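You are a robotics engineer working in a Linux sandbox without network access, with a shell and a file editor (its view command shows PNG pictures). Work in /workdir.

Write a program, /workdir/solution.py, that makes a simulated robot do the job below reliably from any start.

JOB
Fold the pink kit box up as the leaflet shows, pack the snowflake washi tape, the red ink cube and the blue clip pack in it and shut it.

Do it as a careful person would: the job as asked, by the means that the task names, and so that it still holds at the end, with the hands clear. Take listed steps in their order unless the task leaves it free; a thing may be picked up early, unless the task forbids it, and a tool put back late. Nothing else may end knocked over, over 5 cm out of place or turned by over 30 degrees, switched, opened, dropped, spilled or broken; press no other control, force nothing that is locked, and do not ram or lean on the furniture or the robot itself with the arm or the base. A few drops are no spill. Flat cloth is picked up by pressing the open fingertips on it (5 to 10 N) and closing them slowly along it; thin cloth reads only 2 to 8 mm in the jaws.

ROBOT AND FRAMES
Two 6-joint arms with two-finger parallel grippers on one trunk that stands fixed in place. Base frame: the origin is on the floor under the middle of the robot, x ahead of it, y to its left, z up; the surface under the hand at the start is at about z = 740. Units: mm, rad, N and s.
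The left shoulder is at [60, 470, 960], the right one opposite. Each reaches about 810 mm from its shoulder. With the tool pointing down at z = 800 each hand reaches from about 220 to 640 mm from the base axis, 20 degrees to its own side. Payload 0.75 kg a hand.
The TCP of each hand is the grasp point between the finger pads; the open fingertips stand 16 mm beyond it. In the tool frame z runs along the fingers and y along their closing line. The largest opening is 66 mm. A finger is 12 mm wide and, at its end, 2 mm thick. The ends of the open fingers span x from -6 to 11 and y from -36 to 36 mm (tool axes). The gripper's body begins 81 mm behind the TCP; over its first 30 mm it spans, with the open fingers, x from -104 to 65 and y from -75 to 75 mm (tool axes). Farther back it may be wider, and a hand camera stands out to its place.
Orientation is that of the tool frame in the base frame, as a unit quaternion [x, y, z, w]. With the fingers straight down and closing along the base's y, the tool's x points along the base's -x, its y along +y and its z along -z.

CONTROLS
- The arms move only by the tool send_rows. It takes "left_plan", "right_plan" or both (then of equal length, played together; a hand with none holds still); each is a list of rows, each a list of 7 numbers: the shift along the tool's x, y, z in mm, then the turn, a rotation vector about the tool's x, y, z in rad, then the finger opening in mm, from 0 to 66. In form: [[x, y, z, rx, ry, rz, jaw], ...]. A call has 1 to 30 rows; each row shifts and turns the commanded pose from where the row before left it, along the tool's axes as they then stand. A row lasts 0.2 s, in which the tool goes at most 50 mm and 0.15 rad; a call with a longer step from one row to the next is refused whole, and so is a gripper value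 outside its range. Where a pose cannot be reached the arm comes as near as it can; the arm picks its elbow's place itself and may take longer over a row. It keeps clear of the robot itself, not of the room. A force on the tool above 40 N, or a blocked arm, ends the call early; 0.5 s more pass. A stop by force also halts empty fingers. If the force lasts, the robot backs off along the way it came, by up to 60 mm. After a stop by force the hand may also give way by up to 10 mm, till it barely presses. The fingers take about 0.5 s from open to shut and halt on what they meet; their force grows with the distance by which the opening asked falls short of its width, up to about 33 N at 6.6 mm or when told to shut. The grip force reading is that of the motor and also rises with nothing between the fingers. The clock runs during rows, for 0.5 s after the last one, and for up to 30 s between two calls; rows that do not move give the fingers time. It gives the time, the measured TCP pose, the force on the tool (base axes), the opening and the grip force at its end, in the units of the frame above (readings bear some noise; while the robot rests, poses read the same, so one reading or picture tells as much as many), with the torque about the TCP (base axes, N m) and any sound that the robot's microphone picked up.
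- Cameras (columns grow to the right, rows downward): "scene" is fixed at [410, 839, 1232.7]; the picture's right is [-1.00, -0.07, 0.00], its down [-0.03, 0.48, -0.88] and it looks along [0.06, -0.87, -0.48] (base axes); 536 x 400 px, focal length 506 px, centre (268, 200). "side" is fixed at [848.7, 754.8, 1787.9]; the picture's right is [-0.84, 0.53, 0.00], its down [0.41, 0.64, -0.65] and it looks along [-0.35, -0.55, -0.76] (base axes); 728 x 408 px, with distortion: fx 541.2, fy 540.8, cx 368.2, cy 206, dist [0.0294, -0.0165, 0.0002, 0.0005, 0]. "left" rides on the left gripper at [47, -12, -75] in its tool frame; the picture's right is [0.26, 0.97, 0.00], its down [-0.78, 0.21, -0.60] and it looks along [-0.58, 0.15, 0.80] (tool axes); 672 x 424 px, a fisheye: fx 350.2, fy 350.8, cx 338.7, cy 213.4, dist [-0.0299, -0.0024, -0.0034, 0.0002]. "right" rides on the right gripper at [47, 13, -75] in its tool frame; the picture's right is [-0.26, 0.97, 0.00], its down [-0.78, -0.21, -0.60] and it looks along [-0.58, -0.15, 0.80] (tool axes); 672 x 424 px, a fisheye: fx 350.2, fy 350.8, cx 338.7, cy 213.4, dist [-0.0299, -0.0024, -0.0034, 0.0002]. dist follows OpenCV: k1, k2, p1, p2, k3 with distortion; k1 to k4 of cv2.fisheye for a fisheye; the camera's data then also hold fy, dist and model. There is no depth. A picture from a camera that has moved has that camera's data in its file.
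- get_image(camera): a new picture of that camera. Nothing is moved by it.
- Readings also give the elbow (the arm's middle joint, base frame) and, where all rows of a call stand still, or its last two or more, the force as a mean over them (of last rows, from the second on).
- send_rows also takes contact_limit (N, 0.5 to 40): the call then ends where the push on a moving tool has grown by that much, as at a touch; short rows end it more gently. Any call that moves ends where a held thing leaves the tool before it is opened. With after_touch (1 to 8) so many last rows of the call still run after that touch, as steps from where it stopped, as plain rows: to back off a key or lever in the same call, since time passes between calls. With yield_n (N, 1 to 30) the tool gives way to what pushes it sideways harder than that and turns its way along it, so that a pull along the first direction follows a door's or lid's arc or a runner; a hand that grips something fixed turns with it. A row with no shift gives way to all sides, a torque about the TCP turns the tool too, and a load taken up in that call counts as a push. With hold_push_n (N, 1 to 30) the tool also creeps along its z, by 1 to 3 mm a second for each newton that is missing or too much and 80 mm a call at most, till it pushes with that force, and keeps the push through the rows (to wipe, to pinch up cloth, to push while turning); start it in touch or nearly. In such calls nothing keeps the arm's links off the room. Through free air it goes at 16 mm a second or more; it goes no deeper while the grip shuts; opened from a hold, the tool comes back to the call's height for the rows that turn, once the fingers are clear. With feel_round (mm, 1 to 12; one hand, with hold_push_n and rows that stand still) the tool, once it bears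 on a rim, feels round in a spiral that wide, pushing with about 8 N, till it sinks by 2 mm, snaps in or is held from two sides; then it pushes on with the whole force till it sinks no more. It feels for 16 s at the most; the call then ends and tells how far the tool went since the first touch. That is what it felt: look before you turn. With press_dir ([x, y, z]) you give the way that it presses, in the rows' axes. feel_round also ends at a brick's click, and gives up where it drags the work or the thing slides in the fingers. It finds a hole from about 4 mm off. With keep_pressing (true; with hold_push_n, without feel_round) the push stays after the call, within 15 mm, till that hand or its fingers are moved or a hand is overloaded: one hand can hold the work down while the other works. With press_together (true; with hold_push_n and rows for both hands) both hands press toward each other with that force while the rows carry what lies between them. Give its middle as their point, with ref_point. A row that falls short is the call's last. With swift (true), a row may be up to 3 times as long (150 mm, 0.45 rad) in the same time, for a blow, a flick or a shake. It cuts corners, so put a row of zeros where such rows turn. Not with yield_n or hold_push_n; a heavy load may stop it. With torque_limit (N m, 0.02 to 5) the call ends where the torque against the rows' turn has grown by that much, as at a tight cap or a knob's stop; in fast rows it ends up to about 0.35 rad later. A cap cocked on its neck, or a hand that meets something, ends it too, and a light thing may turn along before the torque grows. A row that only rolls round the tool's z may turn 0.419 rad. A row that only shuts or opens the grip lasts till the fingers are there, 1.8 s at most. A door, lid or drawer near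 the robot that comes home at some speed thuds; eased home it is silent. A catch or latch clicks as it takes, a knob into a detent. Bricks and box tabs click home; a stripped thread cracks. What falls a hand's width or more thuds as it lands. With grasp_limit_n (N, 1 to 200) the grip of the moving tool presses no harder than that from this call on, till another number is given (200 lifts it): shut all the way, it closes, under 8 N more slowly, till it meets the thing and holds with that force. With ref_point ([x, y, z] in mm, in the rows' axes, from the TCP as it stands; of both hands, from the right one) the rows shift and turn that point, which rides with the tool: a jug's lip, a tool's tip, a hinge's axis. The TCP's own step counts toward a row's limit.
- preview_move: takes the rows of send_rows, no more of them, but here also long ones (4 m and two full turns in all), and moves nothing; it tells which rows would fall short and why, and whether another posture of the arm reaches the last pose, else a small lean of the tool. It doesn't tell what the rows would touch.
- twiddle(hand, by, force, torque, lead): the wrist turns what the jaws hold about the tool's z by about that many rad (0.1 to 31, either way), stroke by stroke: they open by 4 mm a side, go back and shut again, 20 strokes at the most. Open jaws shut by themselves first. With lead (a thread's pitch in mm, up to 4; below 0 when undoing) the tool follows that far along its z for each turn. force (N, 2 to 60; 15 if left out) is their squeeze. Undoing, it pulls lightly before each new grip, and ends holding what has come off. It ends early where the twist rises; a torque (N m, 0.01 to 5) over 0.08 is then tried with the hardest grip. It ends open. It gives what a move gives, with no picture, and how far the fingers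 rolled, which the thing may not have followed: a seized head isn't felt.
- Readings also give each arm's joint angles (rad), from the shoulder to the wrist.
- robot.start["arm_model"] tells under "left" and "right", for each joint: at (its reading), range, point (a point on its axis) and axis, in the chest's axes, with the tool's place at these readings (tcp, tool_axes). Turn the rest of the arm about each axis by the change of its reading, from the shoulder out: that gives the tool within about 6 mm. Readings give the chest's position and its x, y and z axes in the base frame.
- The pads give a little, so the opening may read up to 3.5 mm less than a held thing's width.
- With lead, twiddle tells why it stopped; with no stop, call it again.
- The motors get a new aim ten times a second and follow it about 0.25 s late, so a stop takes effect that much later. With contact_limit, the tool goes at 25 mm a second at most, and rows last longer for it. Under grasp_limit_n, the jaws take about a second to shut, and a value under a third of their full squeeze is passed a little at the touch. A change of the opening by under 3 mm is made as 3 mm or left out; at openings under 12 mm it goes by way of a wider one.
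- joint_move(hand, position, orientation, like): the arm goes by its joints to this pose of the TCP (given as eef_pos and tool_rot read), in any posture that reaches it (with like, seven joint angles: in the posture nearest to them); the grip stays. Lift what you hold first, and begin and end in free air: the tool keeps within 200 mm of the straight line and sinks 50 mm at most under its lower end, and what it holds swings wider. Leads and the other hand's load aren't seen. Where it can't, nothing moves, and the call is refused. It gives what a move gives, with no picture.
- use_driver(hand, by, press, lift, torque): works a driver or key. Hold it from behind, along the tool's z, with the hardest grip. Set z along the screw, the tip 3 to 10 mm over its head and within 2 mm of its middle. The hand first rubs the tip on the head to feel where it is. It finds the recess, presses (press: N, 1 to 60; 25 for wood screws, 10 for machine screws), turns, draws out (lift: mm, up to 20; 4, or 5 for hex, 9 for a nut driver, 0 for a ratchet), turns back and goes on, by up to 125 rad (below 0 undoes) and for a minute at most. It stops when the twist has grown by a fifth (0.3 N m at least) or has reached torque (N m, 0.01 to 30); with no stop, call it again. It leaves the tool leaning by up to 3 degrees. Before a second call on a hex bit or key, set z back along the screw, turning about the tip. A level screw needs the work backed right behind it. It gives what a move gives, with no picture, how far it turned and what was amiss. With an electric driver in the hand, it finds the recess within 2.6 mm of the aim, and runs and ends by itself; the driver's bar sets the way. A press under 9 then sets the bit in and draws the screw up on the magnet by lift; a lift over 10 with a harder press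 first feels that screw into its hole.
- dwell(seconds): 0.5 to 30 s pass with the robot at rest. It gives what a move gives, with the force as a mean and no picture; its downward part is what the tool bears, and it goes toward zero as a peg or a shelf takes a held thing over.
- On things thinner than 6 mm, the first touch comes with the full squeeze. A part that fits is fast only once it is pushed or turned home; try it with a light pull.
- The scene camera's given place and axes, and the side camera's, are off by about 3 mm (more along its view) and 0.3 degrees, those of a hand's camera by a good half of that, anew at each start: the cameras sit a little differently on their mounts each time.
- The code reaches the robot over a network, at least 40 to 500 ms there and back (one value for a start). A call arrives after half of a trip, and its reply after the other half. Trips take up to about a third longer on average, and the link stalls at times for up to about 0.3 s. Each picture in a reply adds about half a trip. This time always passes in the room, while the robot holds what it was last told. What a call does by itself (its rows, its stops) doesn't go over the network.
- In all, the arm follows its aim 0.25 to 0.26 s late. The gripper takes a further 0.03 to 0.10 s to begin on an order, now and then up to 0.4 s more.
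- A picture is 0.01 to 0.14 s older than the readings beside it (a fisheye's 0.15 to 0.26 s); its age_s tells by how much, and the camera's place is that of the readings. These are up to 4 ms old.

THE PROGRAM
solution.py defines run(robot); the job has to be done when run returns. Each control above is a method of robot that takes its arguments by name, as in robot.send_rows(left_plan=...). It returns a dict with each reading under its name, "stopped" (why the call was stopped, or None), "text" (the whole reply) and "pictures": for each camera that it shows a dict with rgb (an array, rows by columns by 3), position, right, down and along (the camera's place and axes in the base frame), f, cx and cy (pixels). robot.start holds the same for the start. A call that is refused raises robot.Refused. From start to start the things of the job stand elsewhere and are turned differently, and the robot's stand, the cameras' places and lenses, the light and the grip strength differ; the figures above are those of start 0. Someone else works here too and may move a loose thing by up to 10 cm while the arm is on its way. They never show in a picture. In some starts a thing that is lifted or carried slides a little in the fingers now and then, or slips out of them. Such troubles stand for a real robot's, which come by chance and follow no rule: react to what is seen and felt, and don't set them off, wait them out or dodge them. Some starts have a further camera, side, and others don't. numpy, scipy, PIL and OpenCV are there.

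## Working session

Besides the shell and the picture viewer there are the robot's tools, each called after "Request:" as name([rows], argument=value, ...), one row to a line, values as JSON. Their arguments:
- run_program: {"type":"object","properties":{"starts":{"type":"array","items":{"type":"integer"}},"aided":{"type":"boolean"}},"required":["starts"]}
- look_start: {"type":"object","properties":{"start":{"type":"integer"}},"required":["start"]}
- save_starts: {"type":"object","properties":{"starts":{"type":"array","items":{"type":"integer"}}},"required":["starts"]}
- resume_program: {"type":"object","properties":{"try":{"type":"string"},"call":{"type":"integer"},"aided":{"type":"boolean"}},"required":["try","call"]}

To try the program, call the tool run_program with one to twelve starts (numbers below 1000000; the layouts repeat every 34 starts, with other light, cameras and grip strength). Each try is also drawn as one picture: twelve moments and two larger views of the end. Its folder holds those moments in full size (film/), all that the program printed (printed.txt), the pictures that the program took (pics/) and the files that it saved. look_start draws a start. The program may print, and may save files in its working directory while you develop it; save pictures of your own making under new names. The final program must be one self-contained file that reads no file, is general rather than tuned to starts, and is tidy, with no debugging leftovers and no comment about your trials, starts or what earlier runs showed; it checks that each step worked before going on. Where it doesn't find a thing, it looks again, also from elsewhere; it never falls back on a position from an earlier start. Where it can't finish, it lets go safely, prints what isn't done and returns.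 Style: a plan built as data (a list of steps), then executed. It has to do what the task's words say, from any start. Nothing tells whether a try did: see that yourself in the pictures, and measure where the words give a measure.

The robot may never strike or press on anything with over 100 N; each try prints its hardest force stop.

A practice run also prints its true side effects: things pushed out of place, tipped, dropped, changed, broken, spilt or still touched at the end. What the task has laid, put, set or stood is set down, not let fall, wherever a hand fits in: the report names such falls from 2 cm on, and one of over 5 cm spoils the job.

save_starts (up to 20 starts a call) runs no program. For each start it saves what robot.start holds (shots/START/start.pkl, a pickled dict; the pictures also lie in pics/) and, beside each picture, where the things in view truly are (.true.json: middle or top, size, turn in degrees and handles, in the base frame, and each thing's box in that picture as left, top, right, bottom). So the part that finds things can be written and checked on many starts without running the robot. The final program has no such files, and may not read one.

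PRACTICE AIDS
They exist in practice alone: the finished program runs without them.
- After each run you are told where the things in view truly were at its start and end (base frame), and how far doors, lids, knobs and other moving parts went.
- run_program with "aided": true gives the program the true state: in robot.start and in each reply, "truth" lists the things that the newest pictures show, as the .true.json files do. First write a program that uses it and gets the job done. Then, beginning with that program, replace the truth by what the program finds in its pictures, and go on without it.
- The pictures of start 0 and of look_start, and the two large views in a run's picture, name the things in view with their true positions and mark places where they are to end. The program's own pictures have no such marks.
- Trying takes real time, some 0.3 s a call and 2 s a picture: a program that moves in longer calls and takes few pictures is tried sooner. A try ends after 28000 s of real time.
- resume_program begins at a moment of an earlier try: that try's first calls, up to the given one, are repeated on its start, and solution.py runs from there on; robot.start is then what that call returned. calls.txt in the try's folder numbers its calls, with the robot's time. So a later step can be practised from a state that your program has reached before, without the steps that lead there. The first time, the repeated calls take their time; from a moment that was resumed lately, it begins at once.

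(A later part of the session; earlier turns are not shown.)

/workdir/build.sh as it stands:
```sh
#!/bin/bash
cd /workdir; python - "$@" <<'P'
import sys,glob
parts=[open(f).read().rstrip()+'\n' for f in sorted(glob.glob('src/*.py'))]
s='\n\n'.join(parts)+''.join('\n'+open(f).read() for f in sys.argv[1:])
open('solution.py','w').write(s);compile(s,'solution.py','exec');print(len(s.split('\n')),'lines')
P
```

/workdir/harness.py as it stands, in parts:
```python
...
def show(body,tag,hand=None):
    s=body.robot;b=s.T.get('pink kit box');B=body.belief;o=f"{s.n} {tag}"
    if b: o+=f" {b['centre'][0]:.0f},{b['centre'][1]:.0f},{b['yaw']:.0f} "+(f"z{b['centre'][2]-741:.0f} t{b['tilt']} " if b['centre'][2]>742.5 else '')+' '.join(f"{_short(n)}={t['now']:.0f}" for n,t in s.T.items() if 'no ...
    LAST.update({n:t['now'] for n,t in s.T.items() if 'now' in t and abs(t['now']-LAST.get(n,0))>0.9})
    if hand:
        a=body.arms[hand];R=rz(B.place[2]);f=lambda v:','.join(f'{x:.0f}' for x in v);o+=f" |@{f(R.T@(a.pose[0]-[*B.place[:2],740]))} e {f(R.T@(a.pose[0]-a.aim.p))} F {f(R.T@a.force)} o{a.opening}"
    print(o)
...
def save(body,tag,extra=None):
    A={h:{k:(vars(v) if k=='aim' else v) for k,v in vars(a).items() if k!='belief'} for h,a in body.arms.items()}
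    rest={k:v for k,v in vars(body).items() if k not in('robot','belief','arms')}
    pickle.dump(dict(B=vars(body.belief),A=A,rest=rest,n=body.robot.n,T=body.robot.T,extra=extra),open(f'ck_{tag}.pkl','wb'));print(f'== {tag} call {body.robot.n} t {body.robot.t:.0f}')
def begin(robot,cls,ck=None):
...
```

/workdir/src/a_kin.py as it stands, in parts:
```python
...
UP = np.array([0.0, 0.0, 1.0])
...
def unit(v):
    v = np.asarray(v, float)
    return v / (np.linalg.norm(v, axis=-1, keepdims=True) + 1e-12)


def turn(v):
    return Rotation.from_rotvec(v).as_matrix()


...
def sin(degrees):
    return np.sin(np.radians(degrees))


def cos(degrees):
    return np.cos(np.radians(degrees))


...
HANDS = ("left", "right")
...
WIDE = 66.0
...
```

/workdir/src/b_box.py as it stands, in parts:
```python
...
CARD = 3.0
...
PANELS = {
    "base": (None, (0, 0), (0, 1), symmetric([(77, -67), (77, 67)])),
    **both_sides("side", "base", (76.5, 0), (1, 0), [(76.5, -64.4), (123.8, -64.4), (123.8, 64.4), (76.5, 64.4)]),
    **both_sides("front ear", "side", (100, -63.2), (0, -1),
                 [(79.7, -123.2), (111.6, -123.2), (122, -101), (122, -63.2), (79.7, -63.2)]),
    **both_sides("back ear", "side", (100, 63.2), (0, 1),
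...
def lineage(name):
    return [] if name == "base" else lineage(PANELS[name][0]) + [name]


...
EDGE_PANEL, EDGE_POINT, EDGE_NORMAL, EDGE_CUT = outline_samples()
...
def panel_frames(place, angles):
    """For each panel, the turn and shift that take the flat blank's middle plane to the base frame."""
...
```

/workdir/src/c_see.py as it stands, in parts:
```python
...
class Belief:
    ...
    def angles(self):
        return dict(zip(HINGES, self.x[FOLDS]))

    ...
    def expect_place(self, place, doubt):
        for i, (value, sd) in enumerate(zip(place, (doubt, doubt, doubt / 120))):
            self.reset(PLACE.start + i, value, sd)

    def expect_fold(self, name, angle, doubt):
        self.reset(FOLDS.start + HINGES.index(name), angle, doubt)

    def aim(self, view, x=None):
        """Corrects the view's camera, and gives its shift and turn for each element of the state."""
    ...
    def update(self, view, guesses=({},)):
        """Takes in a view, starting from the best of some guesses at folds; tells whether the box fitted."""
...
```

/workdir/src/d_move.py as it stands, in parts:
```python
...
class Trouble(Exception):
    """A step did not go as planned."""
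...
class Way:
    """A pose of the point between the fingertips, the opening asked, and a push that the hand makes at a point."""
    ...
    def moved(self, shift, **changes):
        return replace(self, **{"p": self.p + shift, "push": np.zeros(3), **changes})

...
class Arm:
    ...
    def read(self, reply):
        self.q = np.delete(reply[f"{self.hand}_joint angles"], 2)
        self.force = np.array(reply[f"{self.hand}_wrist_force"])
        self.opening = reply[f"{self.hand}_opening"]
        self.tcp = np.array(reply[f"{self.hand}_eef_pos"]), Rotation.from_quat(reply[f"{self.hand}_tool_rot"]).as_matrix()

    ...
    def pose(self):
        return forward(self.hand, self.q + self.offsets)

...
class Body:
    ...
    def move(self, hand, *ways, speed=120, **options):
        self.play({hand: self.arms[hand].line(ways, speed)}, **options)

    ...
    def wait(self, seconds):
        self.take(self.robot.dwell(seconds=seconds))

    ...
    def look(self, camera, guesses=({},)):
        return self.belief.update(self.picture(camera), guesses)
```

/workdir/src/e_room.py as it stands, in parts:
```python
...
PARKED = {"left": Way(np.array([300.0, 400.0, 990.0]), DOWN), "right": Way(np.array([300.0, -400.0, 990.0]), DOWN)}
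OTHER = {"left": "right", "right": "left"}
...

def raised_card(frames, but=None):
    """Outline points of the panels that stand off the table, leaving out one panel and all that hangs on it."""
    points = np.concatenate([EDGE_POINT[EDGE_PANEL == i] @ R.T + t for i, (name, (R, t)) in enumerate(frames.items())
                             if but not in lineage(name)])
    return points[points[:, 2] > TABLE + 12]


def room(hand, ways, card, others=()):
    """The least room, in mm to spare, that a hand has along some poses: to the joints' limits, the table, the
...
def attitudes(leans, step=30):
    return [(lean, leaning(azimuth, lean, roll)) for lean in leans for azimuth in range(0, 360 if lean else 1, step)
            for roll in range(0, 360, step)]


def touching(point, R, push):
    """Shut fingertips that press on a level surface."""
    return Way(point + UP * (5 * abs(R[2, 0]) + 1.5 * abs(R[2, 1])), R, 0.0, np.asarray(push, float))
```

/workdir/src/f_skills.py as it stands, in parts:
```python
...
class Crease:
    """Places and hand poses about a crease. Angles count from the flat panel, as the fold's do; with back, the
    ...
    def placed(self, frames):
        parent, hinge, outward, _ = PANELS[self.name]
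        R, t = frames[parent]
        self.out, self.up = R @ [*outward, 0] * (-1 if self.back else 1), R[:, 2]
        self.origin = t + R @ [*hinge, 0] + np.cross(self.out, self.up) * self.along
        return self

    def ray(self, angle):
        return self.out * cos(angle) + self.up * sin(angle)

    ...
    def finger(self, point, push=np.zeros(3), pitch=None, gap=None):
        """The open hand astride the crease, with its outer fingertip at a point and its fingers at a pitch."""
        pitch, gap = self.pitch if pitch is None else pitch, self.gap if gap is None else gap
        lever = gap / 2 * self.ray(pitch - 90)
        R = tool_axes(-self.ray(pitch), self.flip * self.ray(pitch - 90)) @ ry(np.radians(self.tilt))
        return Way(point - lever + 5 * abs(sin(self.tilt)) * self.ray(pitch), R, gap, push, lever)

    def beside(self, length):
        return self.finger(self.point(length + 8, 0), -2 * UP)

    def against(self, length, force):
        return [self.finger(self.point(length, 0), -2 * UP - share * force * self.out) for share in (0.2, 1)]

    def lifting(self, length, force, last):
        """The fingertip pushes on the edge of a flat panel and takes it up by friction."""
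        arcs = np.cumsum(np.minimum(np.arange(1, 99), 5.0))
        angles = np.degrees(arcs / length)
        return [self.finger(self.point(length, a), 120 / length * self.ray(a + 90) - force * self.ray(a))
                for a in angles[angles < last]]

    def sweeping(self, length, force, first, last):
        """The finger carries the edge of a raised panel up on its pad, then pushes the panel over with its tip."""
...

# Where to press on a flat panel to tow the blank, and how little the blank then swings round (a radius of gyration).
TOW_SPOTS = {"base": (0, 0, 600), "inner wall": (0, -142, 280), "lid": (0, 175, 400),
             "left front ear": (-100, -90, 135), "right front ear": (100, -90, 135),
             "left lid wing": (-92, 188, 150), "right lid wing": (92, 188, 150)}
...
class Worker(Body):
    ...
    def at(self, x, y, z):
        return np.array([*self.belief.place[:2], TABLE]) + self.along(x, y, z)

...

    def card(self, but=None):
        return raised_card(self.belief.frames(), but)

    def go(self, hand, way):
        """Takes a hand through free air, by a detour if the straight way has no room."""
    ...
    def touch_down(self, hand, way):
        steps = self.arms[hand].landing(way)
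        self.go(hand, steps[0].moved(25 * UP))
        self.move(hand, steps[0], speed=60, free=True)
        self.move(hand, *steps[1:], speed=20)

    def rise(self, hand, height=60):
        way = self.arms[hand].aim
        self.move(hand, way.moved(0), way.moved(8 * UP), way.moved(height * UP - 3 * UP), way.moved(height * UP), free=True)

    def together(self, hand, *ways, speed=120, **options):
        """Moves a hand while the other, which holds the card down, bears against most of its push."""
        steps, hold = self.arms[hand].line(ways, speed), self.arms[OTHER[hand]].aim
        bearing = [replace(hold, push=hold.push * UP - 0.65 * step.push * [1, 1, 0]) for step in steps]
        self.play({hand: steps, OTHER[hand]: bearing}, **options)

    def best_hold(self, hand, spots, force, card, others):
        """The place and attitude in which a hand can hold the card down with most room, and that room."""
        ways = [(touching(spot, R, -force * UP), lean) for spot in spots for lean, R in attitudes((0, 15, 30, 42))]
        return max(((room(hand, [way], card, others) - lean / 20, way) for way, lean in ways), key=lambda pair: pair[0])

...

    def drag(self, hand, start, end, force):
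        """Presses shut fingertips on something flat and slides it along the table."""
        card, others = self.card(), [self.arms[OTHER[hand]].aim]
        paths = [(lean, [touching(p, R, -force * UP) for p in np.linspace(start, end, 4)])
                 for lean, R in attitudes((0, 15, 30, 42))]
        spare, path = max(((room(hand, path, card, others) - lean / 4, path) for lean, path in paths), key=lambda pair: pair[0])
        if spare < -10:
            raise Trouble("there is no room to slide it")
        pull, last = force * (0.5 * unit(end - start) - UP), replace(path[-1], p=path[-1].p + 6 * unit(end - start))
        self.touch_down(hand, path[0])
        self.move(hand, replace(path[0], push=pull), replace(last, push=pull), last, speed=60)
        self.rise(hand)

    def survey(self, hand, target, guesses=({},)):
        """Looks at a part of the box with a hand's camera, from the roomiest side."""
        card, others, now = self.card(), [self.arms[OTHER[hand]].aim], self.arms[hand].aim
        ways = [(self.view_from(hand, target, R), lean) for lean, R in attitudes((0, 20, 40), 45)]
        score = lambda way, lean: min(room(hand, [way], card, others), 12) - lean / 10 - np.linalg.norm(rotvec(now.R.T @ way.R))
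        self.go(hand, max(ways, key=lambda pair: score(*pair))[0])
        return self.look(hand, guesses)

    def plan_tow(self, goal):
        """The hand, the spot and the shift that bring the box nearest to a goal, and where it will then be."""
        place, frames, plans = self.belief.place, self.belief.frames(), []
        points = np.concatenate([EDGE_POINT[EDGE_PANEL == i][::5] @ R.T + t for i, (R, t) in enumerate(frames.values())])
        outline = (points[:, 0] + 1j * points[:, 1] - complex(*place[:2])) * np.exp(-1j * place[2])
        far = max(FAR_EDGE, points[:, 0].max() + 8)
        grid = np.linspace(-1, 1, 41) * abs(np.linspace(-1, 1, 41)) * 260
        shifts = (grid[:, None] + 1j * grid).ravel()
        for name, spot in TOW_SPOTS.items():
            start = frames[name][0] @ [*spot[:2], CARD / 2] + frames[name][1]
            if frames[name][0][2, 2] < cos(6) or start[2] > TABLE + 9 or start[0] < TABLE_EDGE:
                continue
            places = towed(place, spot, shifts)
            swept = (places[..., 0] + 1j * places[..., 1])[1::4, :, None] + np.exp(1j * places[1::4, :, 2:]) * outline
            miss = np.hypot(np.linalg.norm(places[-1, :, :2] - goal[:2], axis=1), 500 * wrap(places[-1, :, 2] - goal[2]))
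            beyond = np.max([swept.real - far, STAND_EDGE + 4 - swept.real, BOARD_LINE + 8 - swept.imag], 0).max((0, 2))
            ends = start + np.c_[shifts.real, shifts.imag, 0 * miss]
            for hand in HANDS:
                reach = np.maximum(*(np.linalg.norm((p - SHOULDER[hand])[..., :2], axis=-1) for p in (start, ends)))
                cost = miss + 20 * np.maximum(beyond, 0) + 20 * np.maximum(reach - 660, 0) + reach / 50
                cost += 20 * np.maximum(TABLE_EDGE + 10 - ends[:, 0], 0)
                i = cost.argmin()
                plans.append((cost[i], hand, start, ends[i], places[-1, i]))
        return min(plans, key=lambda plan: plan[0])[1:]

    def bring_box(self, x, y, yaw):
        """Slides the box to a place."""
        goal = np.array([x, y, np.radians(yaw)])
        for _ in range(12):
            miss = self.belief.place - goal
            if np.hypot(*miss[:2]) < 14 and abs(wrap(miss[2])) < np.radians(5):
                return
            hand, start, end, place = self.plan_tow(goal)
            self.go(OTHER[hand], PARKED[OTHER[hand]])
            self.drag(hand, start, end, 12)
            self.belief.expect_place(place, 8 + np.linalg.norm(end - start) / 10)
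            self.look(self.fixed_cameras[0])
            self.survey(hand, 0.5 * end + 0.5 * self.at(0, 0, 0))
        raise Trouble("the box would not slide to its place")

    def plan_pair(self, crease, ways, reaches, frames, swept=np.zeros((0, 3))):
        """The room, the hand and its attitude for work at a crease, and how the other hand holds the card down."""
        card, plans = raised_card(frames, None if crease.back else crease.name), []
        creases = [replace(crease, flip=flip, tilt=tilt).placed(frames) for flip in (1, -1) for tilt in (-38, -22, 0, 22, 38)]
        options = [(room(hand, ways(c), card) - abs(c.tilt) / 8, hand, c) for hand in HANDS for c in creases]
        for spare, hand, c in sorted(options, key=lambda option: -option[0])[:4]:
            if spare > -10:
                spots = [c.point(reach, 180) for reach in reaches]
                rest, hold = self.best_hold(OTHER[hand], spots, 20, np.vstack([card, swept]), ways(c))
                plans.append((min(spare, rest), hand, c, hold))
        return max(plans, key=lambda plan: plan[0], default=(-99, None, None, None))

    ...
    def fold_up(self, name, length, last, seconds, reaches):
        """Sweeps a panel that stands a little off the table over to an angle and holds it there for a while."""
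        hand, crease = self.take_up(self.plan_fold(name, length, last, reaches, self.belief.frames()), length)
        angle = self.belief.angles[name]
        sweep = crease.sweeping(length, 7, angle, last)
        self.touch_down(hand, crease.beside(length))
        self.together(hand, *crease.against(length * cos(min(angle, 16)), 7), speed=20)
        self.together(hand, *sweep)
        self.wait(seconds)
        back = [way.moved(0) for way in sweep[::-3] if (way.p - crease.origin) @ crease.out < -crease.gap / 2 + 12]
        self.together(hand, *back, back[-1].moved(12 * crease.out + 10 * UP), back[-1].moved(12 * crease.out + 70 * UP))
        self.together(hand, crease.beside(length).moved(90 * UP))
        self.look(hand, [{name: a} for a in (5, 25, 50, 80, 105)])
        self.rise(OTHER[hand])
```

View /workdir/runs/032_start29/film.png

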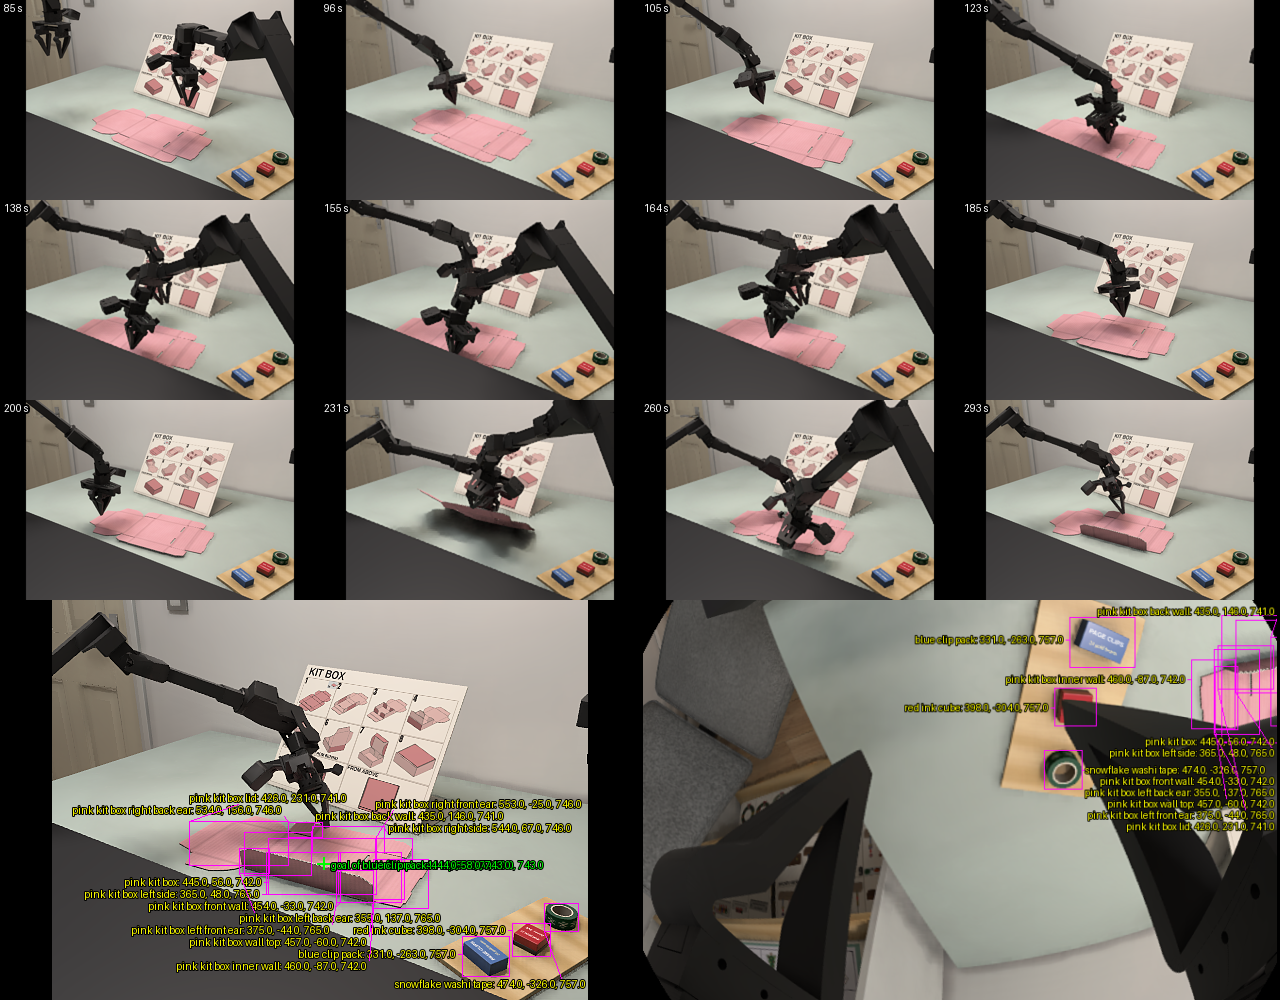

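```bash
cd /workdir; cat runs/032_start29/printed.txt | cut -c1-200; cat off.py sheet.py t12.py; cat old_skills.py | head -80
```

```text
   look 45 scene ok (220, 224) [395.6  41.2   8.4] 
   look 47 left ok (184, 185) [390.9  40.9   8.6] 
   look 55 scene ok (180, 183) [358.5  51.5   6.3] 
   look 57 left ok (231, 231) [354.7  50.3   6.3] 
   plan 17 left Crease(name='left side', back=True, along=0.0, flip=-1, pitch=76.0, gap=40.0, tilt=22) [-0.2  0.1 -1. ]
   look 63 left ok (152, 157) [353.7  50.2   6.4] 
67 prime:973 l 356,48,6  |@105,1,9 e -0,1,2 F 7,1,4 o40.6
68 prime:976 l 357,48,6 z3 t2 ls=2 llw=1 |@42,-7,125 e -20,-7,-7 F 3,-4,-1 o40.1
69 prime:977 l 357,48,6 z3 t2  |@74,-11,46 e -26,-11,-6 F -3,2,1 o40.1
70 prime:978 l 357,48,6 z3 t2  |@111,2,91 e 1,2,-1 F 1,0,-1 o40.1
71 prime:979 r 357,48,6 ls=6 |@-97,1,15 e -1,1,-1 F 1,1,-2 o0.0
   look 74 left ok (155, 156) [353.7  50.3   6.4] 
== p1 call 74 t 165
   look 81 scene ok (292, 298) [435.1  49.8  10.4] 
   look 83 left ok (200, 197) [429.8  49.5  10.6] 
   look 90 scene ok (296, 310) [446.   58.8   6.7] 
   look 92 left ok (248, 248) [442.2  59.1   6.9] 
   plan 10 right Crease(name='right side', back=True, along=0.0, flip=-1, pitch=76.0, gap=40.0, tilt=22) [ 0.2 -0.1 -1. ]
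   look 98 right ok (83, 106) [442.3  59.1   6.9] 
102 prime:973 r 445,55,7 llw=0 |@-103,-0,8 e 2,-0,2 F -5,-2,2 o40.1
103 prime:976 r 459,57,7 z45 t35 fw=3 ls=17 bw=10 rs=35 rlw=4 |@-58,-2,129 e 2,-2,-3 F -5,-3,-0 o39.8
104 prime:977 r 447,56,7 z19 t14 ls=14 bw=3 rs=14 rlw=3 |@-91,-2,54 e 7,-2,3 F -2,-0,1 o39.8
105 prime:978 r 445,55,7 z12 t8 fw=2 ls=10 bw=1 rs=8 |@-107,0,91 e 1,0,-0 F 0,-0,-1 o39.6
106 prime:979 l 445,55,6 bw=-0 rs=10 rlw=1 |@95,-0,15 e -1,-0,-1 F 1,-2,-2 o0.0
   look 109 right ok (105, 129) [442.4  58.2   6.7] ls=6/10
== p2 call 109 t 241
   plan 9 right Crease(name='left side', back=False, along=0.0, flip=-1, pitch=76.0, gap=40.0, tilt=22) [-0.3 -0.6 -0.7]
   look 115 right ok (91, 111) [442.7  58.1   6.7] ls=6/10
119 fold_up:996 r 445,55,7  |@-102,-0,9 e 3,-0,2 F -6,-1,1 o40.3
121 fold_up:997 r 445,56,6 fw=0 lfe=-3 ls=136 lbe=-2 |@-33,3,33 e -3,3,4 F -7,-5,7 o39.8
123 fold_up:1000 r 445,56,6 lfe=-0 ls=82 lbe=-0 |@-74,-0,113 e -2,-0,1 F 1,-0,-2 o39.6
124 fold_up:1001 r 445,56,6  |@-115,1,96 e -3,1,-1 F 3,3,-0 o39.6
   look 125 right ok (60, 87) [442.6  58.1   6.7] 
== a call 126 t 288
Traceback (most recent call last):
  File "solution.py", line 1085, in run
    b.bring_box(355,50,5)
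    ~~~~~~~~~~~^^^^^^^^^^
  File "solution.py", line 927, in bring_box
    self.drag(hand, start, end, 12)
    ~~~~~~~~~^^^^^^^^^^^^^^^^^^^^^^
  File "solution.py", line 879, in drag
    raise Trouble("there is no room to slide it")
<run_path>.Trouble: there is no room to slide it
"offline helpers"
import glob,pickle,json,sys,time
for f in sorted(glob.glob('/workdir/src/*.py')): exec(compile(open(f).read(),f,'exec'))
from PIL import Image
np.set_printoptions(precision=2,suppress=True,linewidth=200)
FLAT={n:0. for n in HINGES}
def draw(v,frames,span=4):
    im=v.rgb.copy();i,p,_,_=visible_edges(frames,v.eye)
    for u in v.project(p):
        if abs(u).max()<2000: cv2.circle(im,tuple((u*8).astype(int)),7,(0,0,255),-1,cv2.LINE_AA,3)
    i,p,m,g,n=v.card_edges(frames,span)
    for u,mm in zip(v.project(p),m): cv2.circle(im,tuple((u*8).astype(int)),8,(0,200,0) if abs(mm)<1.5 else (255,120,0),-1,cv2.LINE_AA,3)
    return im
def sheet(ims,n=2,f='v/a.png',scale=1):
    h=max(i.shape[0] for i in ims);w=max(i.shape[1] for i in ims)
    ims=[np.pad(i,((0,h-i.shape[0]),(0,w-i.shape[1]),(0,0))) for i in ims];ims+=[ims[0]*0]*(-len(ims)%n)
    im=np.vstack([np.hstack(ims[i:i+n]) for i in range(0,len(ims),n)])
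    Image.fromarray(cv2.resize(im,None,fx=scale,fy=scale,interpolation=cv2.INTER_AREA)).save(f)
def shot(s): return pickle.load(open(f'/workdir/shots/{s}/start.pkl','rb'))
def mounts_of(st):
    M={}
    for h in HANDS:
        v=View(h,st['pictures'][h]);R=Rotation.from_quat(st[h+'_tool_rot']).as_matrix();p=np.array(st[h+'_eef_pos'])+R@TIPS
        M[h]=(R.T@(v.eye-p),R.T@v.axes)
    return M
import sys,glob,numpy as np
from PIL import Image,ImageDraw
d=sorted(glob.glob('runs/*'))[-1] if len(sys.argv)<2 or sys.argv[1]=='-' else glob.glob(f'runs/{sys.argv[1]}*')[0]
fs=[f for f in sorted(glob.glob(d+'/pics/*.png')) if '/000' not in f]
if len(sys.argv)>2: fs=[f for f in fs if any(k in f.split('/')[-1] for k in sys.argv[2].split(','))]
w,h=(560,353);n=3
W=Image.new('RGB',(w*n,h*((len(fs)+n-1)//n)))
for j,f in enumerate(fs):
    im=Image.open(f).convert('RGB');im.thumbnail((w,h));ImageDraw.Draw(im).text((3,3),f.split('/')[-1],fill=(255,255,0));W.paste(im,((j%n)*w,(j//n)*h))
W.save('v/a.png');print(d,len(fs))
from off import *
w=Worker.__new__(Worker)
for yaw in(0,12):
  for y in(50,):
    for x in(355,380,405,430):
        F=lambda a:panel_frames((x,y,np.radians(yaw)),{**FLAT,**a});o=[]
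        for p in(w.plan_prime('left side',F({})),w.plan_prime('right side',F({})),w.plan_fold('left side',47.3,142,(90,110,125),F({'right side':15})),w.plan_fold('right side',47.3,142,(90,110,125),F({'left side':80})),w.plan_fold('left side',47.3,142,(90,110,125),F({'right side':80}))):
            o.append(f"{p[0]:4.0f} {p[1][0]}{p[2].tilt:3.0f}" if p[1] else ' -')
        print(yaw,x,y,' | '.join(o),flush=True)
# ---------------------------------------------------------------- Skills

DOWN = tool_axes(-UP, np.array([0.0, 1.0, 0.0]))
PARKED = {"left": Way(np.array([300.0, 400.0, 990.0]), DOWN), "right": Way(np.array([300.0, -400.0, 990.0]), DOWN)}


class Crease:
    """Places and hand poses about a crease. Angles count from the flat panel, as the fold's do."""

    def __init__(self, frames, name, along=0.0, flip=1):
        parent, hinge, outward, _ = PANELS[name]
        R, t = frames[parent]
        self.out, self.up, self.flip = R @ [*outward, 0], R[:, 2], flip
        self.origin = t + R @ [*hinge, 0] + np.cross(self.out, self.up) * along

    def ray(self, angle):
        return self.out * cos(angle) + self.up * sin(angle)

    def point(self, radius, angle, outside=0.0):
        return self.origin + radius * self.ray(angle) + outside * self.ray(angle - 90)

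    def hand(self, point, finger, angle, gap, squeeze=0.0, push=np.zeros(3)):
        """The fingers parallel to a panel at this angle, with the outer (1) or inner (-1) one's tip at a point."""
        lever = finger * gap / 2 * self.ray(angle - 90)
        R = tool_axes(-self.ray(angle), self.flip * self.ray(angle - 90))
        return Way(point - lever, R, max(0.0, gap - squeeze), push, lever)


def lift_ways(crease, length):
    """One fingertip holds the parent down; the other pushes on the flap's edge and takes it up as the hand rolls."""
    inside = min(13.0, WIDE - length - 6)
    anchor, press = crease.point(inside, 180, CARD / 2), -13 * UP
    span = length + inside
    above = crease.hand(anchor + 6 * UP, -1, 87, span + 6)
    down = [crease.hand(anchor, -1, 87, span + 6), crease.hand(anchor, -1, 87, span + 6, push=press)]
    squeeze = [crease.hand(anchor, -1, 87, span, 7, press)] * 4
    roll = []
    for lean in np.r_[1:10:1.5, 10:44:3]:
        angle = lean + np.degrees(np.arcsin(inside * sin(lean) / length))
        gap = np.linalg.norm(crease.point(length, angle) - anchor)
        roll.append(crease.hand(anchor, -1, 87 + lean, gap, 7, press))
    back = [crease.hand(anchor, -1, 130, WIDE, push=press)] * 2 + [crease.hand(anchor, -1, 90, WIDE, push=press / 3)]
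    return above, down, squeeze, roll, back


def pinch_ways(crease, length, angle):
    """The jaws close on a flap that stands at a small angle, while the hand rises and sets it upright."""
    depth = length * sin(angle) - 2
    ways = []
    for a in np.linspace(angle, 90, 10):
        gap = min(WIDE, depth / np.tan(np.radians(a)) + CARD / sin(a))
        ways.append(crease.hand(crease.point(length, a, CARD / 2) - (depth + 2) * UP, 1, 90, gap, 10, -3 * UP))
    return ways, length - depth - 2


def bend_ways(crease, radius, first, last):
    return [crease.hand(crease.point(radius, a), 0, a, 0, push=-4 * UP) for a in np.linspace(first, last, 9)]
```

```bash
cd /workdir; python - <<'P'
import re
s=open('src/f_skills.py').read()
old=s[s.index('    def drag(self'):s.index('    def survey(')]
new='''    def plan_drag(self, hand, start, end, force):
        """The room that a hand has to slide something, and its poses on the way."""
        card = self.card()
        paths = [(lean, [touching(p, R, -force * UP) for p in np.linspace(start, end, 4)])
                 for lean, R in attitudes((0, 15, 30, 42))]
        return max(((room(hand, path, card) - lean / 4, path) for lean, path in paths), key=lambda pair: pair[0])

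    def drag(self, hand, path):
        """Presses shut fingertips on something flat and slides it along the table."""
        first, way = path[0], unit(path[-1].p - path[0].p)
        pull, last = first.push + 0.5 * np.linalg.norm(first.push) * way, replace(path[-1], p=path[-1].p + 6 * way)
        self.go(OTHER[hand], PARKED[OTHER[hand]])
        self.touch_down(hand, first)
        self.move(hand, replace(first, push=pull), replace(last, push=pull), last, speed=60)
        self.rise(hand)

'''
s=s.replace(old,new)
s=s.replace('''        return min(plans, key=lambda plan: plan[0])[1:]
''','''        for _, hand, start, end, place in sorted(plans, key=lambda plan: plan[0]):
            spare, path = self.plan_drag(hand, start, end, 12)
            if spare > -6:
                return hand, path, place
        raise Trouble("there is no room to slide the box")
''')
s=s.replace('''"""The hand, the spot and the shift that bring''','''"""The hand and the path that bring''')
s=s.replace('''            hand, start, end, place = self.plan_tow(goal)
            self.go(OTHER[hand], PARKED[OTHER[hand]])
            self.drag(hand, start, end, 12)
            self.belief.expect_place(place, 8 + np.linalg.norm(end - start) / 10)
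''','''            hand, path, place = self.plan_tow(goal)
            self.drag(hand, path)
            self.belief.expect_place(place, 8 + np.linalg.norm(path[-1].p - path[0].p) / 10)
''').replace("0.5 * end + 0.5 * self.at(0, 0, 0)","0.5 * path[-1].p + 0.5 * self.at(0, 0, 0)")
s=s.replace("        self.wait(seconds)\n        back","        for _ in range(int(np.ceil(seconds / 30))):\n            self.wait(min(seconds, 30))\n        back")
open('src/f_skills.py','w').write(s)
P
cat > x4.py <<'P'
def run(robot):
    b=begin(robot,Worker,'/workdir/runs/032_start29/ck_a.pkl');B=b.belief;T=b.robot.T
    b.bring_box(355,50,5);save(b,'s2')
    b.fold_up('right side',47.3,112,8,(90,110,125))
    b.fold_up('right side',47.3,112,30,(90,110,125))
    b.fold_up('right side',47.3,112,90,(90,110,125));save(b,'b')
    b.wait(30);show(b,'w')
P
./build.sh harness.py x4.py
```

```text
1094 lines
```

Request:
resume_program(try="032_start29", call=126, aided=true)

```text
start 29: the program ran to its end; ended at 613 s after 78 calls; force stops 0; side effects: kb board was pushed out of place; picture: runs/033_start29/film.png
truly, at the start (base frame, mm): pink kit box middle [396.0, 140.0, 741.0], turned -16.0 degrees; snowflake washi tape middle [475.0, -236.0, 757.0], turned -97.0 degrees; pink kit box inside top [396.0, 142.0, 743.0], turned -16.0 degrees; red ink cube middle [400.0, -213.0, 757.0], turned 71.0 degrees; blue clip pack middle [336.0, -166.0, 757.0], turned 57.0 degrees; goods board middle [403.0, -205.0, 744.0], turned 63.0 degrees; pink kit box front wall middle [371.0, 53.0, 741.0], turned to -0.0 degrees (shut 90.0, open 0.0); pink kit box left front ear middle [275.0, 78.0, 741.0], turned to -0.0 degrees (shut 90.0, open 0.0); pink kit box wall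 top middle [364.0, 27.0, 741.0], turned to -0.0 degrees (shut 90.0, open 0.0); pink kit box inner wall middle [357.0, 2.0, 741.0], turned to 0.0 degrees (shut 90.0, open 0.0); pink kit box left side middle [299.0, 167.0, 741.0], turned to -0.0 degrees (shut 90.0, open 0.0); pink kit box right front ear middle [467.0, 24.0, 741.0], turned to -0.0 degrees (shut 90.0, open 0.0); pink kit box back wall middle [420.0, 227.0, 741.0], turned to -0.0 degrees (shut 90.0, open 0.0); pink kit box right side middle [492.0, 113.0, 741.0], turned to -0.0 degrees (shut 90.0, open 0.0); pink kit box left back ear middle [324.0, 254.0, 741.0], turned to 0.0 degrees (shut 90.0, open 0.0); pink kit box right back ear middle [516.0, 200.0, 741.0], turned to 0.0 degrees (shut 90.0, open 0.0)
truly, at the end (base frame, mm): pink kit box middle [349.0, 47.0, 742.0], turned 6.0 degrees; snowflake washi tape middle [474.0, -326.0, 757.0], turned -93.0 degrees; pink kit box inside top [349.0, 49.0, 743.0], turned 6.0 degrees; red ink cube middle [398.0, -304.0, 757.0], turned 75.0 degrees; blue clip pack middle [331.0, -263.0, 757.0], turned 61.0 degrees; pink kit box left side middle [269.0, 38.0, 765.0], turned to 81.3 degrees (shut 90.0, open 0.0); pink kit box right side middle [436.0, 57.0, 763.0], turned to 62.8 degrees (shut 90.0, open 0.0); pink kit box left front ear middle [280.0, -54.0, 765.0], turned to -0.4 degrees (shut 90.0, open 0.0); pink kit box front wall middle [359.0, -43.0, 742.0], turned to 0.0 degrees (shut 90.0, open 0.0); pink kit box left back ear middle [259.0, 127.0, 765.0], turned to -0.5 degrees (shut 90.0, open 0.0); pink kit box right back ear middle [426.0, 146.0, 762.0], turned to 0.3 degrees (shut 90.0, open 0.0); pink kit box back wall middle [339.0, 137.0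, 742.0], turned to 0.0 degrees (shut 90.0, open 0.0); pink kit box right front ear middle [446.0, -35.0, 762.0], turned to 0.1 degrees (shut 90.0, open 0.0); pink kit box wall top middle [362.0, -70.0, 742.0], turned to -0.1 degrees (shut 90.0, open 0.0); pink kit box inner wall middle [365.0, -96.0, 742.0], turned to 0.1 degrees (shut 90.0, open 0.0); pink kit box lid middle [330.0, 221.0, 742.0], turned to -0.0 degrees (shut 90.0, open 0.0)
truly, parts that move: pink kit box front wall turns from 90 (shut) to 0 (open) degrees: -0 at the start, -0 to 3.2 on the way, 0 at the end; pink kit box left front ear turns from 90 (shut) to 0 (open) degrees: -0 at the start, -8.7 to -0 on the way, -0.4 at the end; pink kit box wall top turns from 90 (shut) to 0 (open) degrees: -0 at the start, -0.1 to -0 on the way, -0.1 at the end; pink kit box inner wall turns from 90 (shut) to 0 (open) degrees: 0 at the start, 0 to 0.1 on the way, 0.1 at the end; pink kit box left side turns from 90 (shut) to 0 (open) degrees: -0 at the start, -0 to 138.7 on the way, 81.3 at the end; pink kit box right front ear turns from 90 (shut) to 0 (open) degrees: -0 at the start, -0.2 to 0.2 on the way, 0.1 at the end; pink kit box back wall turns from 90 (shut) to 0 (open) degrees: -0 at the start, -0 to 10.4 on the way, 0 at the end; pink kit box right side turns from 90 (shut) to 0 (open) degrees: -0 at the start, -0 to 111.2 on the way, 62.8 at the end
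   look 133 scene ok (307, 366) [396.9  58.6  13.6] 
   look 135 left ok (172, 216) [397.2  58.4  14. ] 
   look 142 scene FAIL (71, 268) [336.8  45.5   6.5] 
   look 144 right ok (134, 134) [339.1  45.    5.7] 
   look 151 scene ok (186, 241) [355.2  51.2   4.7] 
   look 153 left ok (220, 235) [353.2  50.7   4.9] 
== s2 call 153 t 347
   plan 12 left Crease(name='right side', back=False, along=0.0, flip=1, pitch=76.0, gap=40.0, tilt=-38) [ 0.   0.5 -0.9]
   look 159 left ok (77, 76) [352.8  50.5   4.9] 
163 fold_up:1002 l 353,47,5 ls=81 rs=11 rlw=1 |@102,-0,9 e -2,-0,1 F 6,2,4 o40.1
164 fold_up:1003 l 353,47,5 rs=104 |@50,-0,45 e 3,-0,3 F 6,-2,2 o40.1
166 fold_up:1007 l 353,47,5 rs=62 |@81,-1,112 e 1,-1,-1 F -0,-0,-2 o39.6
167 fold_up:1008 l 353,47,5  |@114,1,97 e 1,1,-1 F -3,2,1 o39.6
   look 168 left ok (73, 72) [352.7  50.5   4.9] 
   plan 12 left Crease(name='right side', back=False, along=0.0, flip=1, pitch=76.0, gap=40.0, tilt=-38) [ 0.   0.5 -0.9]
   look 175 left ok (72, 71) [352.6  50.4   4.9] 
179 fold_up:1002 l 353,47,5 rs=40 |@100,-1,9 e -3,-1,1 F 4,2,4 o39.8
180 fold_up:1003 l 353,47,5 rs=107 |@48,-1,41 e 2,-1,-0 F 6,-4,-2 o40.3
182 fold_up:1007 l 352,47,5 rs=64 |@80,0,112 e -0,0,-0 F 0,-0,-2 o39.6
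183 fold_up:1008 l 352,47,5  |@114,1,98 e 1,1,-0 F -3,3,0 o39.6
   look 184 left ok (56, 56) [352.6  50.4   4.9] 
   plan 12 left Crease(name='right side', back=False, along=0.0, flip=1, pitch=76.0, gap=40.0, tilt=-38) [ 0.   0.5 -0.9]
   look 191 left ok (52, 50) [352.5  50.4   4.9] 
195 fold_up:1002 l 350,47,6 rs=40 |@131,5,29 e 27,5,21 F 16,-2,10 o38.2
196 fold_up:1003 l 349,47,6 rs=110 |@44,-1,39 e -2,-1,-3 F 6,-3,-2 o40.3
200 fold_up:1007 l 349,47,6 rs=63 |@80,1,109 e -0,1,-3 F 0,-1,-2 o39.6
201 fold_up:1008 l 349,47,6  |@112,2,94 e -2,2,-4 F -3,2,1 o39.6
   look 202 left ok (42, 44) [352.5  50.3   4.9] rs=67/63
== b call 203 t 582
204 w 349,47,6
```

```bash
cd /workdir
python - <<'P'
s=open('src/e_room.py').read()
s=s.replace('''def raised_card(frames, but=None):
    """Outline points of the panels that stand off the table, leaving out one panel and all that hangs on it."""''','''def raised_card(frames, but=()):
    """Outline points of the panels that stand off the table, leaving out some panels and all that hangs on them."""''').replace("if but not in lineage(name)])","if not set(but) & set(lineage(name))])")
open('src/e_room.py','w').write(s)
s=open('src/f_skills.py').read()
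s=s.replace("def card(self, but=None)","def card(self, but=())")
s=s.replace('''

# Where to press on a flat''','''
    def raising(self, first):
        """The inner fingertip sets the front wall upright from outside."""
        return [self.wedge(self.point(86, a), 35, 52, 2 * self.ray(a + 90)) for a in np.arange(first, 90, 3.5)]

    def rolling(self):
        """The inner fingertip rolls the inner wall over the front wall, which the outer fingertip backs."""
        ways = []
        for a in np.arange(0, 181, 5):
            point = self.point(47.1, 90, 0) + 6.7 * self.ray(90 + min(a, 90)) + 32 * self.ray(90 + a) + CARD / 2 * self.ray(a)
            pitch = np.interp(a, (0, 90, 135, 180), (35, 48, 68, 90))
            span = (CARD / 2 - (point - self.origin) @ self.out) / sin(pitch)
            push = -5 * (max(cos(a), 0) * self.out + sin(a) * self.up)
            ways.append(self.wedge(point, pitch, max(span, 52) if a < 90 else span, push))
        return ways

    def wedge(self, point, pitch, gap, push):
        """As finger, with the inner fingertip at the point."""
        return replace(self.finger(point + gap * self.ray(pitch - 90), push, pitch, gap), lever=np.zeros(3))


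# Where to press on a flat''')
old=s[s.index('    def plan_pair('):]
new='''    def plan_pair(self, crease, ways, reaches, card, swept=np.zeros((0, 3))):
        """The room, the hand and its attitude for work at a crease, and how the other hand holds the card down."""
        frames, plans = self.belief.frames(), []
        creases = [replace(crease, flip=flip, tilt=tilt).placed(frames) for flip in (1, -1) for tilt in (-38, -22, 0, 22, 38)]
        options = [(room(hand, ways(c), card) - abs(c.tilt) / 8, hand, c) for hand in HANDS for c in creases]
        for spare, hand, c in sorted(options, key=lambda option: -option[0])[:4]:
            if spare > -10:
                spots = [c.point(reach, 180) for reach in reaches]
                rest, hold = self.best_hold(OTHER[hand], spots, 20, np.vstack([card, swept]), ways(c))
                plans.append((min(spare, rest), hand, c, hold))
        spare, hand, crease, hold = max(plans, key=lambda plan: plan[0], default=(-99, None, None, None))
        print('   plan', round(spare), hand, crease, hold and hold.R[:, 2])
        if spare < -8:
            raise Trouble("there is no room for both hands")
        return hand, crease, hold

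    def take_up(self, hand, ready, hold):
        """Brings the hands to work: one waits and looks while the other holds the card down."""
        self.go(OTHER[hand], PARKED[OTHER[hand]])
        self.go(hand, ready)
        self.touch_down(OTHER[hand], hold)
        self.look(hand)

    def let_up(self, hand):
        way = self.arms[hand].aim
        self.move(hand, way.moved(0), way.moved(12 * UP), speed=20)
        self.move(hand, way.moved(-70 * way.R[:, 2]), free=True)

    def lift_edge(self, crease, length, force, last, reaches):
        """Takes up a flat edge by friction and lays it down again, which starts a fold."""
        frames = self.belief.frames()
        points = np.concatenate([EDGE_POINT[EDGE_PANEL == i][::2] @ R.T + t for i, (R, t) in enumerate(frames.values())])
        points -= crease.placed(frames).origin
        swept = points[points @ crease.out > 20] @ turn(np.cross(crease.out, UP) * np.radians(last)).T + crease.origin
        ways = lambda c: [c.beside(length), c.beside(length).moved(90 * UP)] + c.lifting(length, 0, last)[::-7]
        hand, crease, hold = self.plan_pair(crease, ways, reaches, self.card(), swept)
        self.take_up(hand, crease.beside(length).moved(90 * UP), hold)
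        arm = self.arms[hand]
        self.touch_down(hand, crease.placed(self.belief.frames()).beside(length))
        self.together(hand, *crease.against(length, force), speed=20)
        crease.origin += crease.out * np.clip((arm.pose[0] - arm.aim.p) @ crease.out, -6, 6)
        lift = crease.lifting(length, force, last)
        self.together(hand, *lift)
        self.together(hand, *lift[:len(lift) // 3:-2])
        self.together(hand, arm.aim.moved(10 * crease.out), arm.aim.moved(10 * crease.out + 40 * UP))
        self.let_up(OTHER[hand])
        self.go(hand, crease.beside(length).moved(90 * UP))
        self.belief.expect_place(self.belief.place, 4)
        self.belief.expect_fold(crease.name, 15, 10)
        self.look(hand, [{crease.name: a} for a in (3, 20)])

    def start_side(self, side):
        """Starts a side's fold: it is held flat while the rest of the blank is tilted up by its far edge."""
        opposite = self.belief.angles[f"{OTHER[side]} side"]
        length, force = 153 + 47.3 * cos(min(opposite, 16)), 7 if opposite < 4 else 3.5
        self.lift_edge(Crease(f"{side} side", back=True), length, force, 40, (20,))

    def fold_up(self, name, length, last, reaches):
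        """Sweeps a panel that stands off the table over to an angle and holds it there till the crease has set."""
        ways = lambda c: [c.beside(length), c.beside(length).moved(90 * UP)] + c.sweeping(length, 0, 40, last)[::-5]
        hand, crease, hold = self.plan_pair(Crease(name), ways, reaches, self.card([name]))
        self.take_up(hand, crease.beside(length).moved((length + 43) * UP), hold)
        angle = self.belief.angles[name]
        crease.placed(self.belief.frames())
        if angle < 30:
            sweep = crease.sweeping(length, 7 * 47 / length, angle, last)
            self.touch_down(hand, crease.beside(length))
            self.together(hand, *crease.against(length * cos(min(angle, 16)), 7 * 47 / length), speed=20)
        else:
            sweep = crease.sweeping(length, 0, angle - 10, last)
            self.move(hand, sweep[0].moved(8 * crease.out + 40 * UP), sweep[0].moved(8 * crease.out))
        self.together(hand, *sweep)
        self.wait(6)
        self.together(hand, *[way.moved(0) for way in crease.sweeping(length, 0, last / 2, last)[::-3]])
        way = self.arms[hand].aim
        self.together(hand, way.moved(8 * crease.out), way.moved(8 * crease.out + 50 * UP),
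                      crease.beside(length).moved((length + 43) * UP))
        self.look(hand, [{name: a} for a in (5, 25, 50, 80, 105)])
        self.let_up(OTHER[hand])

    def fold_ear(self, name, last):
        """Pushes an ear round with shut fingertips while the other hand holds the base down."""
        side, end = PANELS[name][0], np.sign(PANELS[name][1][1])
        def path(first, last):
            crease = Crease(name).placed(panel_frames(self.belief.place, {**self.belief.angles, side: 90}))
            return [(crease.point(36, a, 12) + 8 * UP, 2 * crease.ray(a + 90)) for a in np.arange(last, first, -7)[::-1]]
        first, card = self.belief.angles[name] - 24, self.card([name])
        hand = "left" if end > 0 else "right"
        points = [path(first, last)[0][0] + 70 * UP] + [p for p, _ in path(first, last)[::-4]]
        options = sorted(((room(hand, [Way(p, R, 0) for p in points], card) - lean / 3, R)
                          for lean, R in attitudes((0, 12, 24))), key=lambda option: -option[0])
        spots, plans = [self.at(0, -end * y, CARD) for y in (20, 45)], []
        for spare, R in options[:5]:
            rest, hold = self.best_hold(OTHER[hand], spots, 16, self.card(), [Way(p, R, 0) for p in points])
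            plans.append((min(spare, rest), R, hold))
        spare, R, hold = max(plans, key=lambda plan: plan[0])
        print('   plan', round(spare), R[:, 2], hold.R[:, 2])
        self.take_up(hand, Way(points[0], R), hold)
        ways = [Way(p, R, 0, push) for p, push in path(first, last)]
        self.move(hand, ways[0].moved(40 * UP), ways[0].moved(0), free=True)
        self.together(hand, *ways)
        self.wait(6)
        self.together(hand, *[Way(p, R, 0) for p, _ in path(last / 2 - 10, last)[::-1]])
        self.move(hand, self.arms[hand].aim.moved(40 * UP), self.arms[hand].aim.moved(80 * UP, jaw=WIDE))
        self.let_up(OTHER[hand])
        self.belief.expect_fold(name, 0.6 * last, 15)
        self.belief.expect_fold(side, self.belief.angles[side], 4)
        self.survey(hand, self.at(0, 50 * end, 30), [{name: a} for a in (5, 45, 80, 100)])

    def roll_over(self):
        """Rolls the inner wall over the front wall and the ears, and pinches it till its tabs click."""
        angle = self.belief.angles["front wall"]
        ways = lambda c: c.raising(angle - 12)[:1] + c.rolling()[::6]
        hand, crease, hold = self.plan_pair(Crease("front wall"), ways, (85, 95),
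                                            self.card(["front wall", "left front ear", "right front ear"]))
        self.take_up(hand, crease.raising(angle - 12)[0].moved(25 * crease.out + 30 * UP), hold)
        crease.placed(self.belief.frames())
        self.move(hand, crease.raising(angle - 12)[0].moved(0), free=True)
        self.together(hand, *crease.raising(angle - 12))
        roll = crease.rolling()
        for i in range(0, 37, 9):
            self.together(hand, *roll[i:i + 9])
        self.together(hand, roll[-1].moved(0, jaw=0), roll[-1].moved(0, jaw=0))
        self.wait(2)
        self.together(hand, roll[-1].moved(0, jaw=30), roll[-1].moved(70 * UP, jaw=30))
        self.let_up(OTHER[hand])
        for name in ("front wall", "wall top", "inner wall", "left side", "right side", "left front ear", "right front ear"):
            self.belief.expect_fold(name, 90, 2)
        self.survey(hand, self.at(0, -40, 30))
'''
s=s.replace(old,new)
open('src/f_skills.py','w').write(s)
P
cat > x4.py <<'P'
def run(robot):
    b=begin(robot,Worker,'/workdir/runs/033_start29/ck_s2.pkl');B=b.belief;T=b.robot.T;QUIET.update(['let_up'])
    b.fold_up('right side',47.3,144,(90,110,125));save(b,'b')
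    b.bring_box(385,50,0);save(b,'s3')
    for n in('left front ear','right front ear','left back ear','right back ear'):
        b.fold_ear(n,148)
    save(b,'ears')
P
./build.sh harness.py x4.py
```

```text
1170 lines
```

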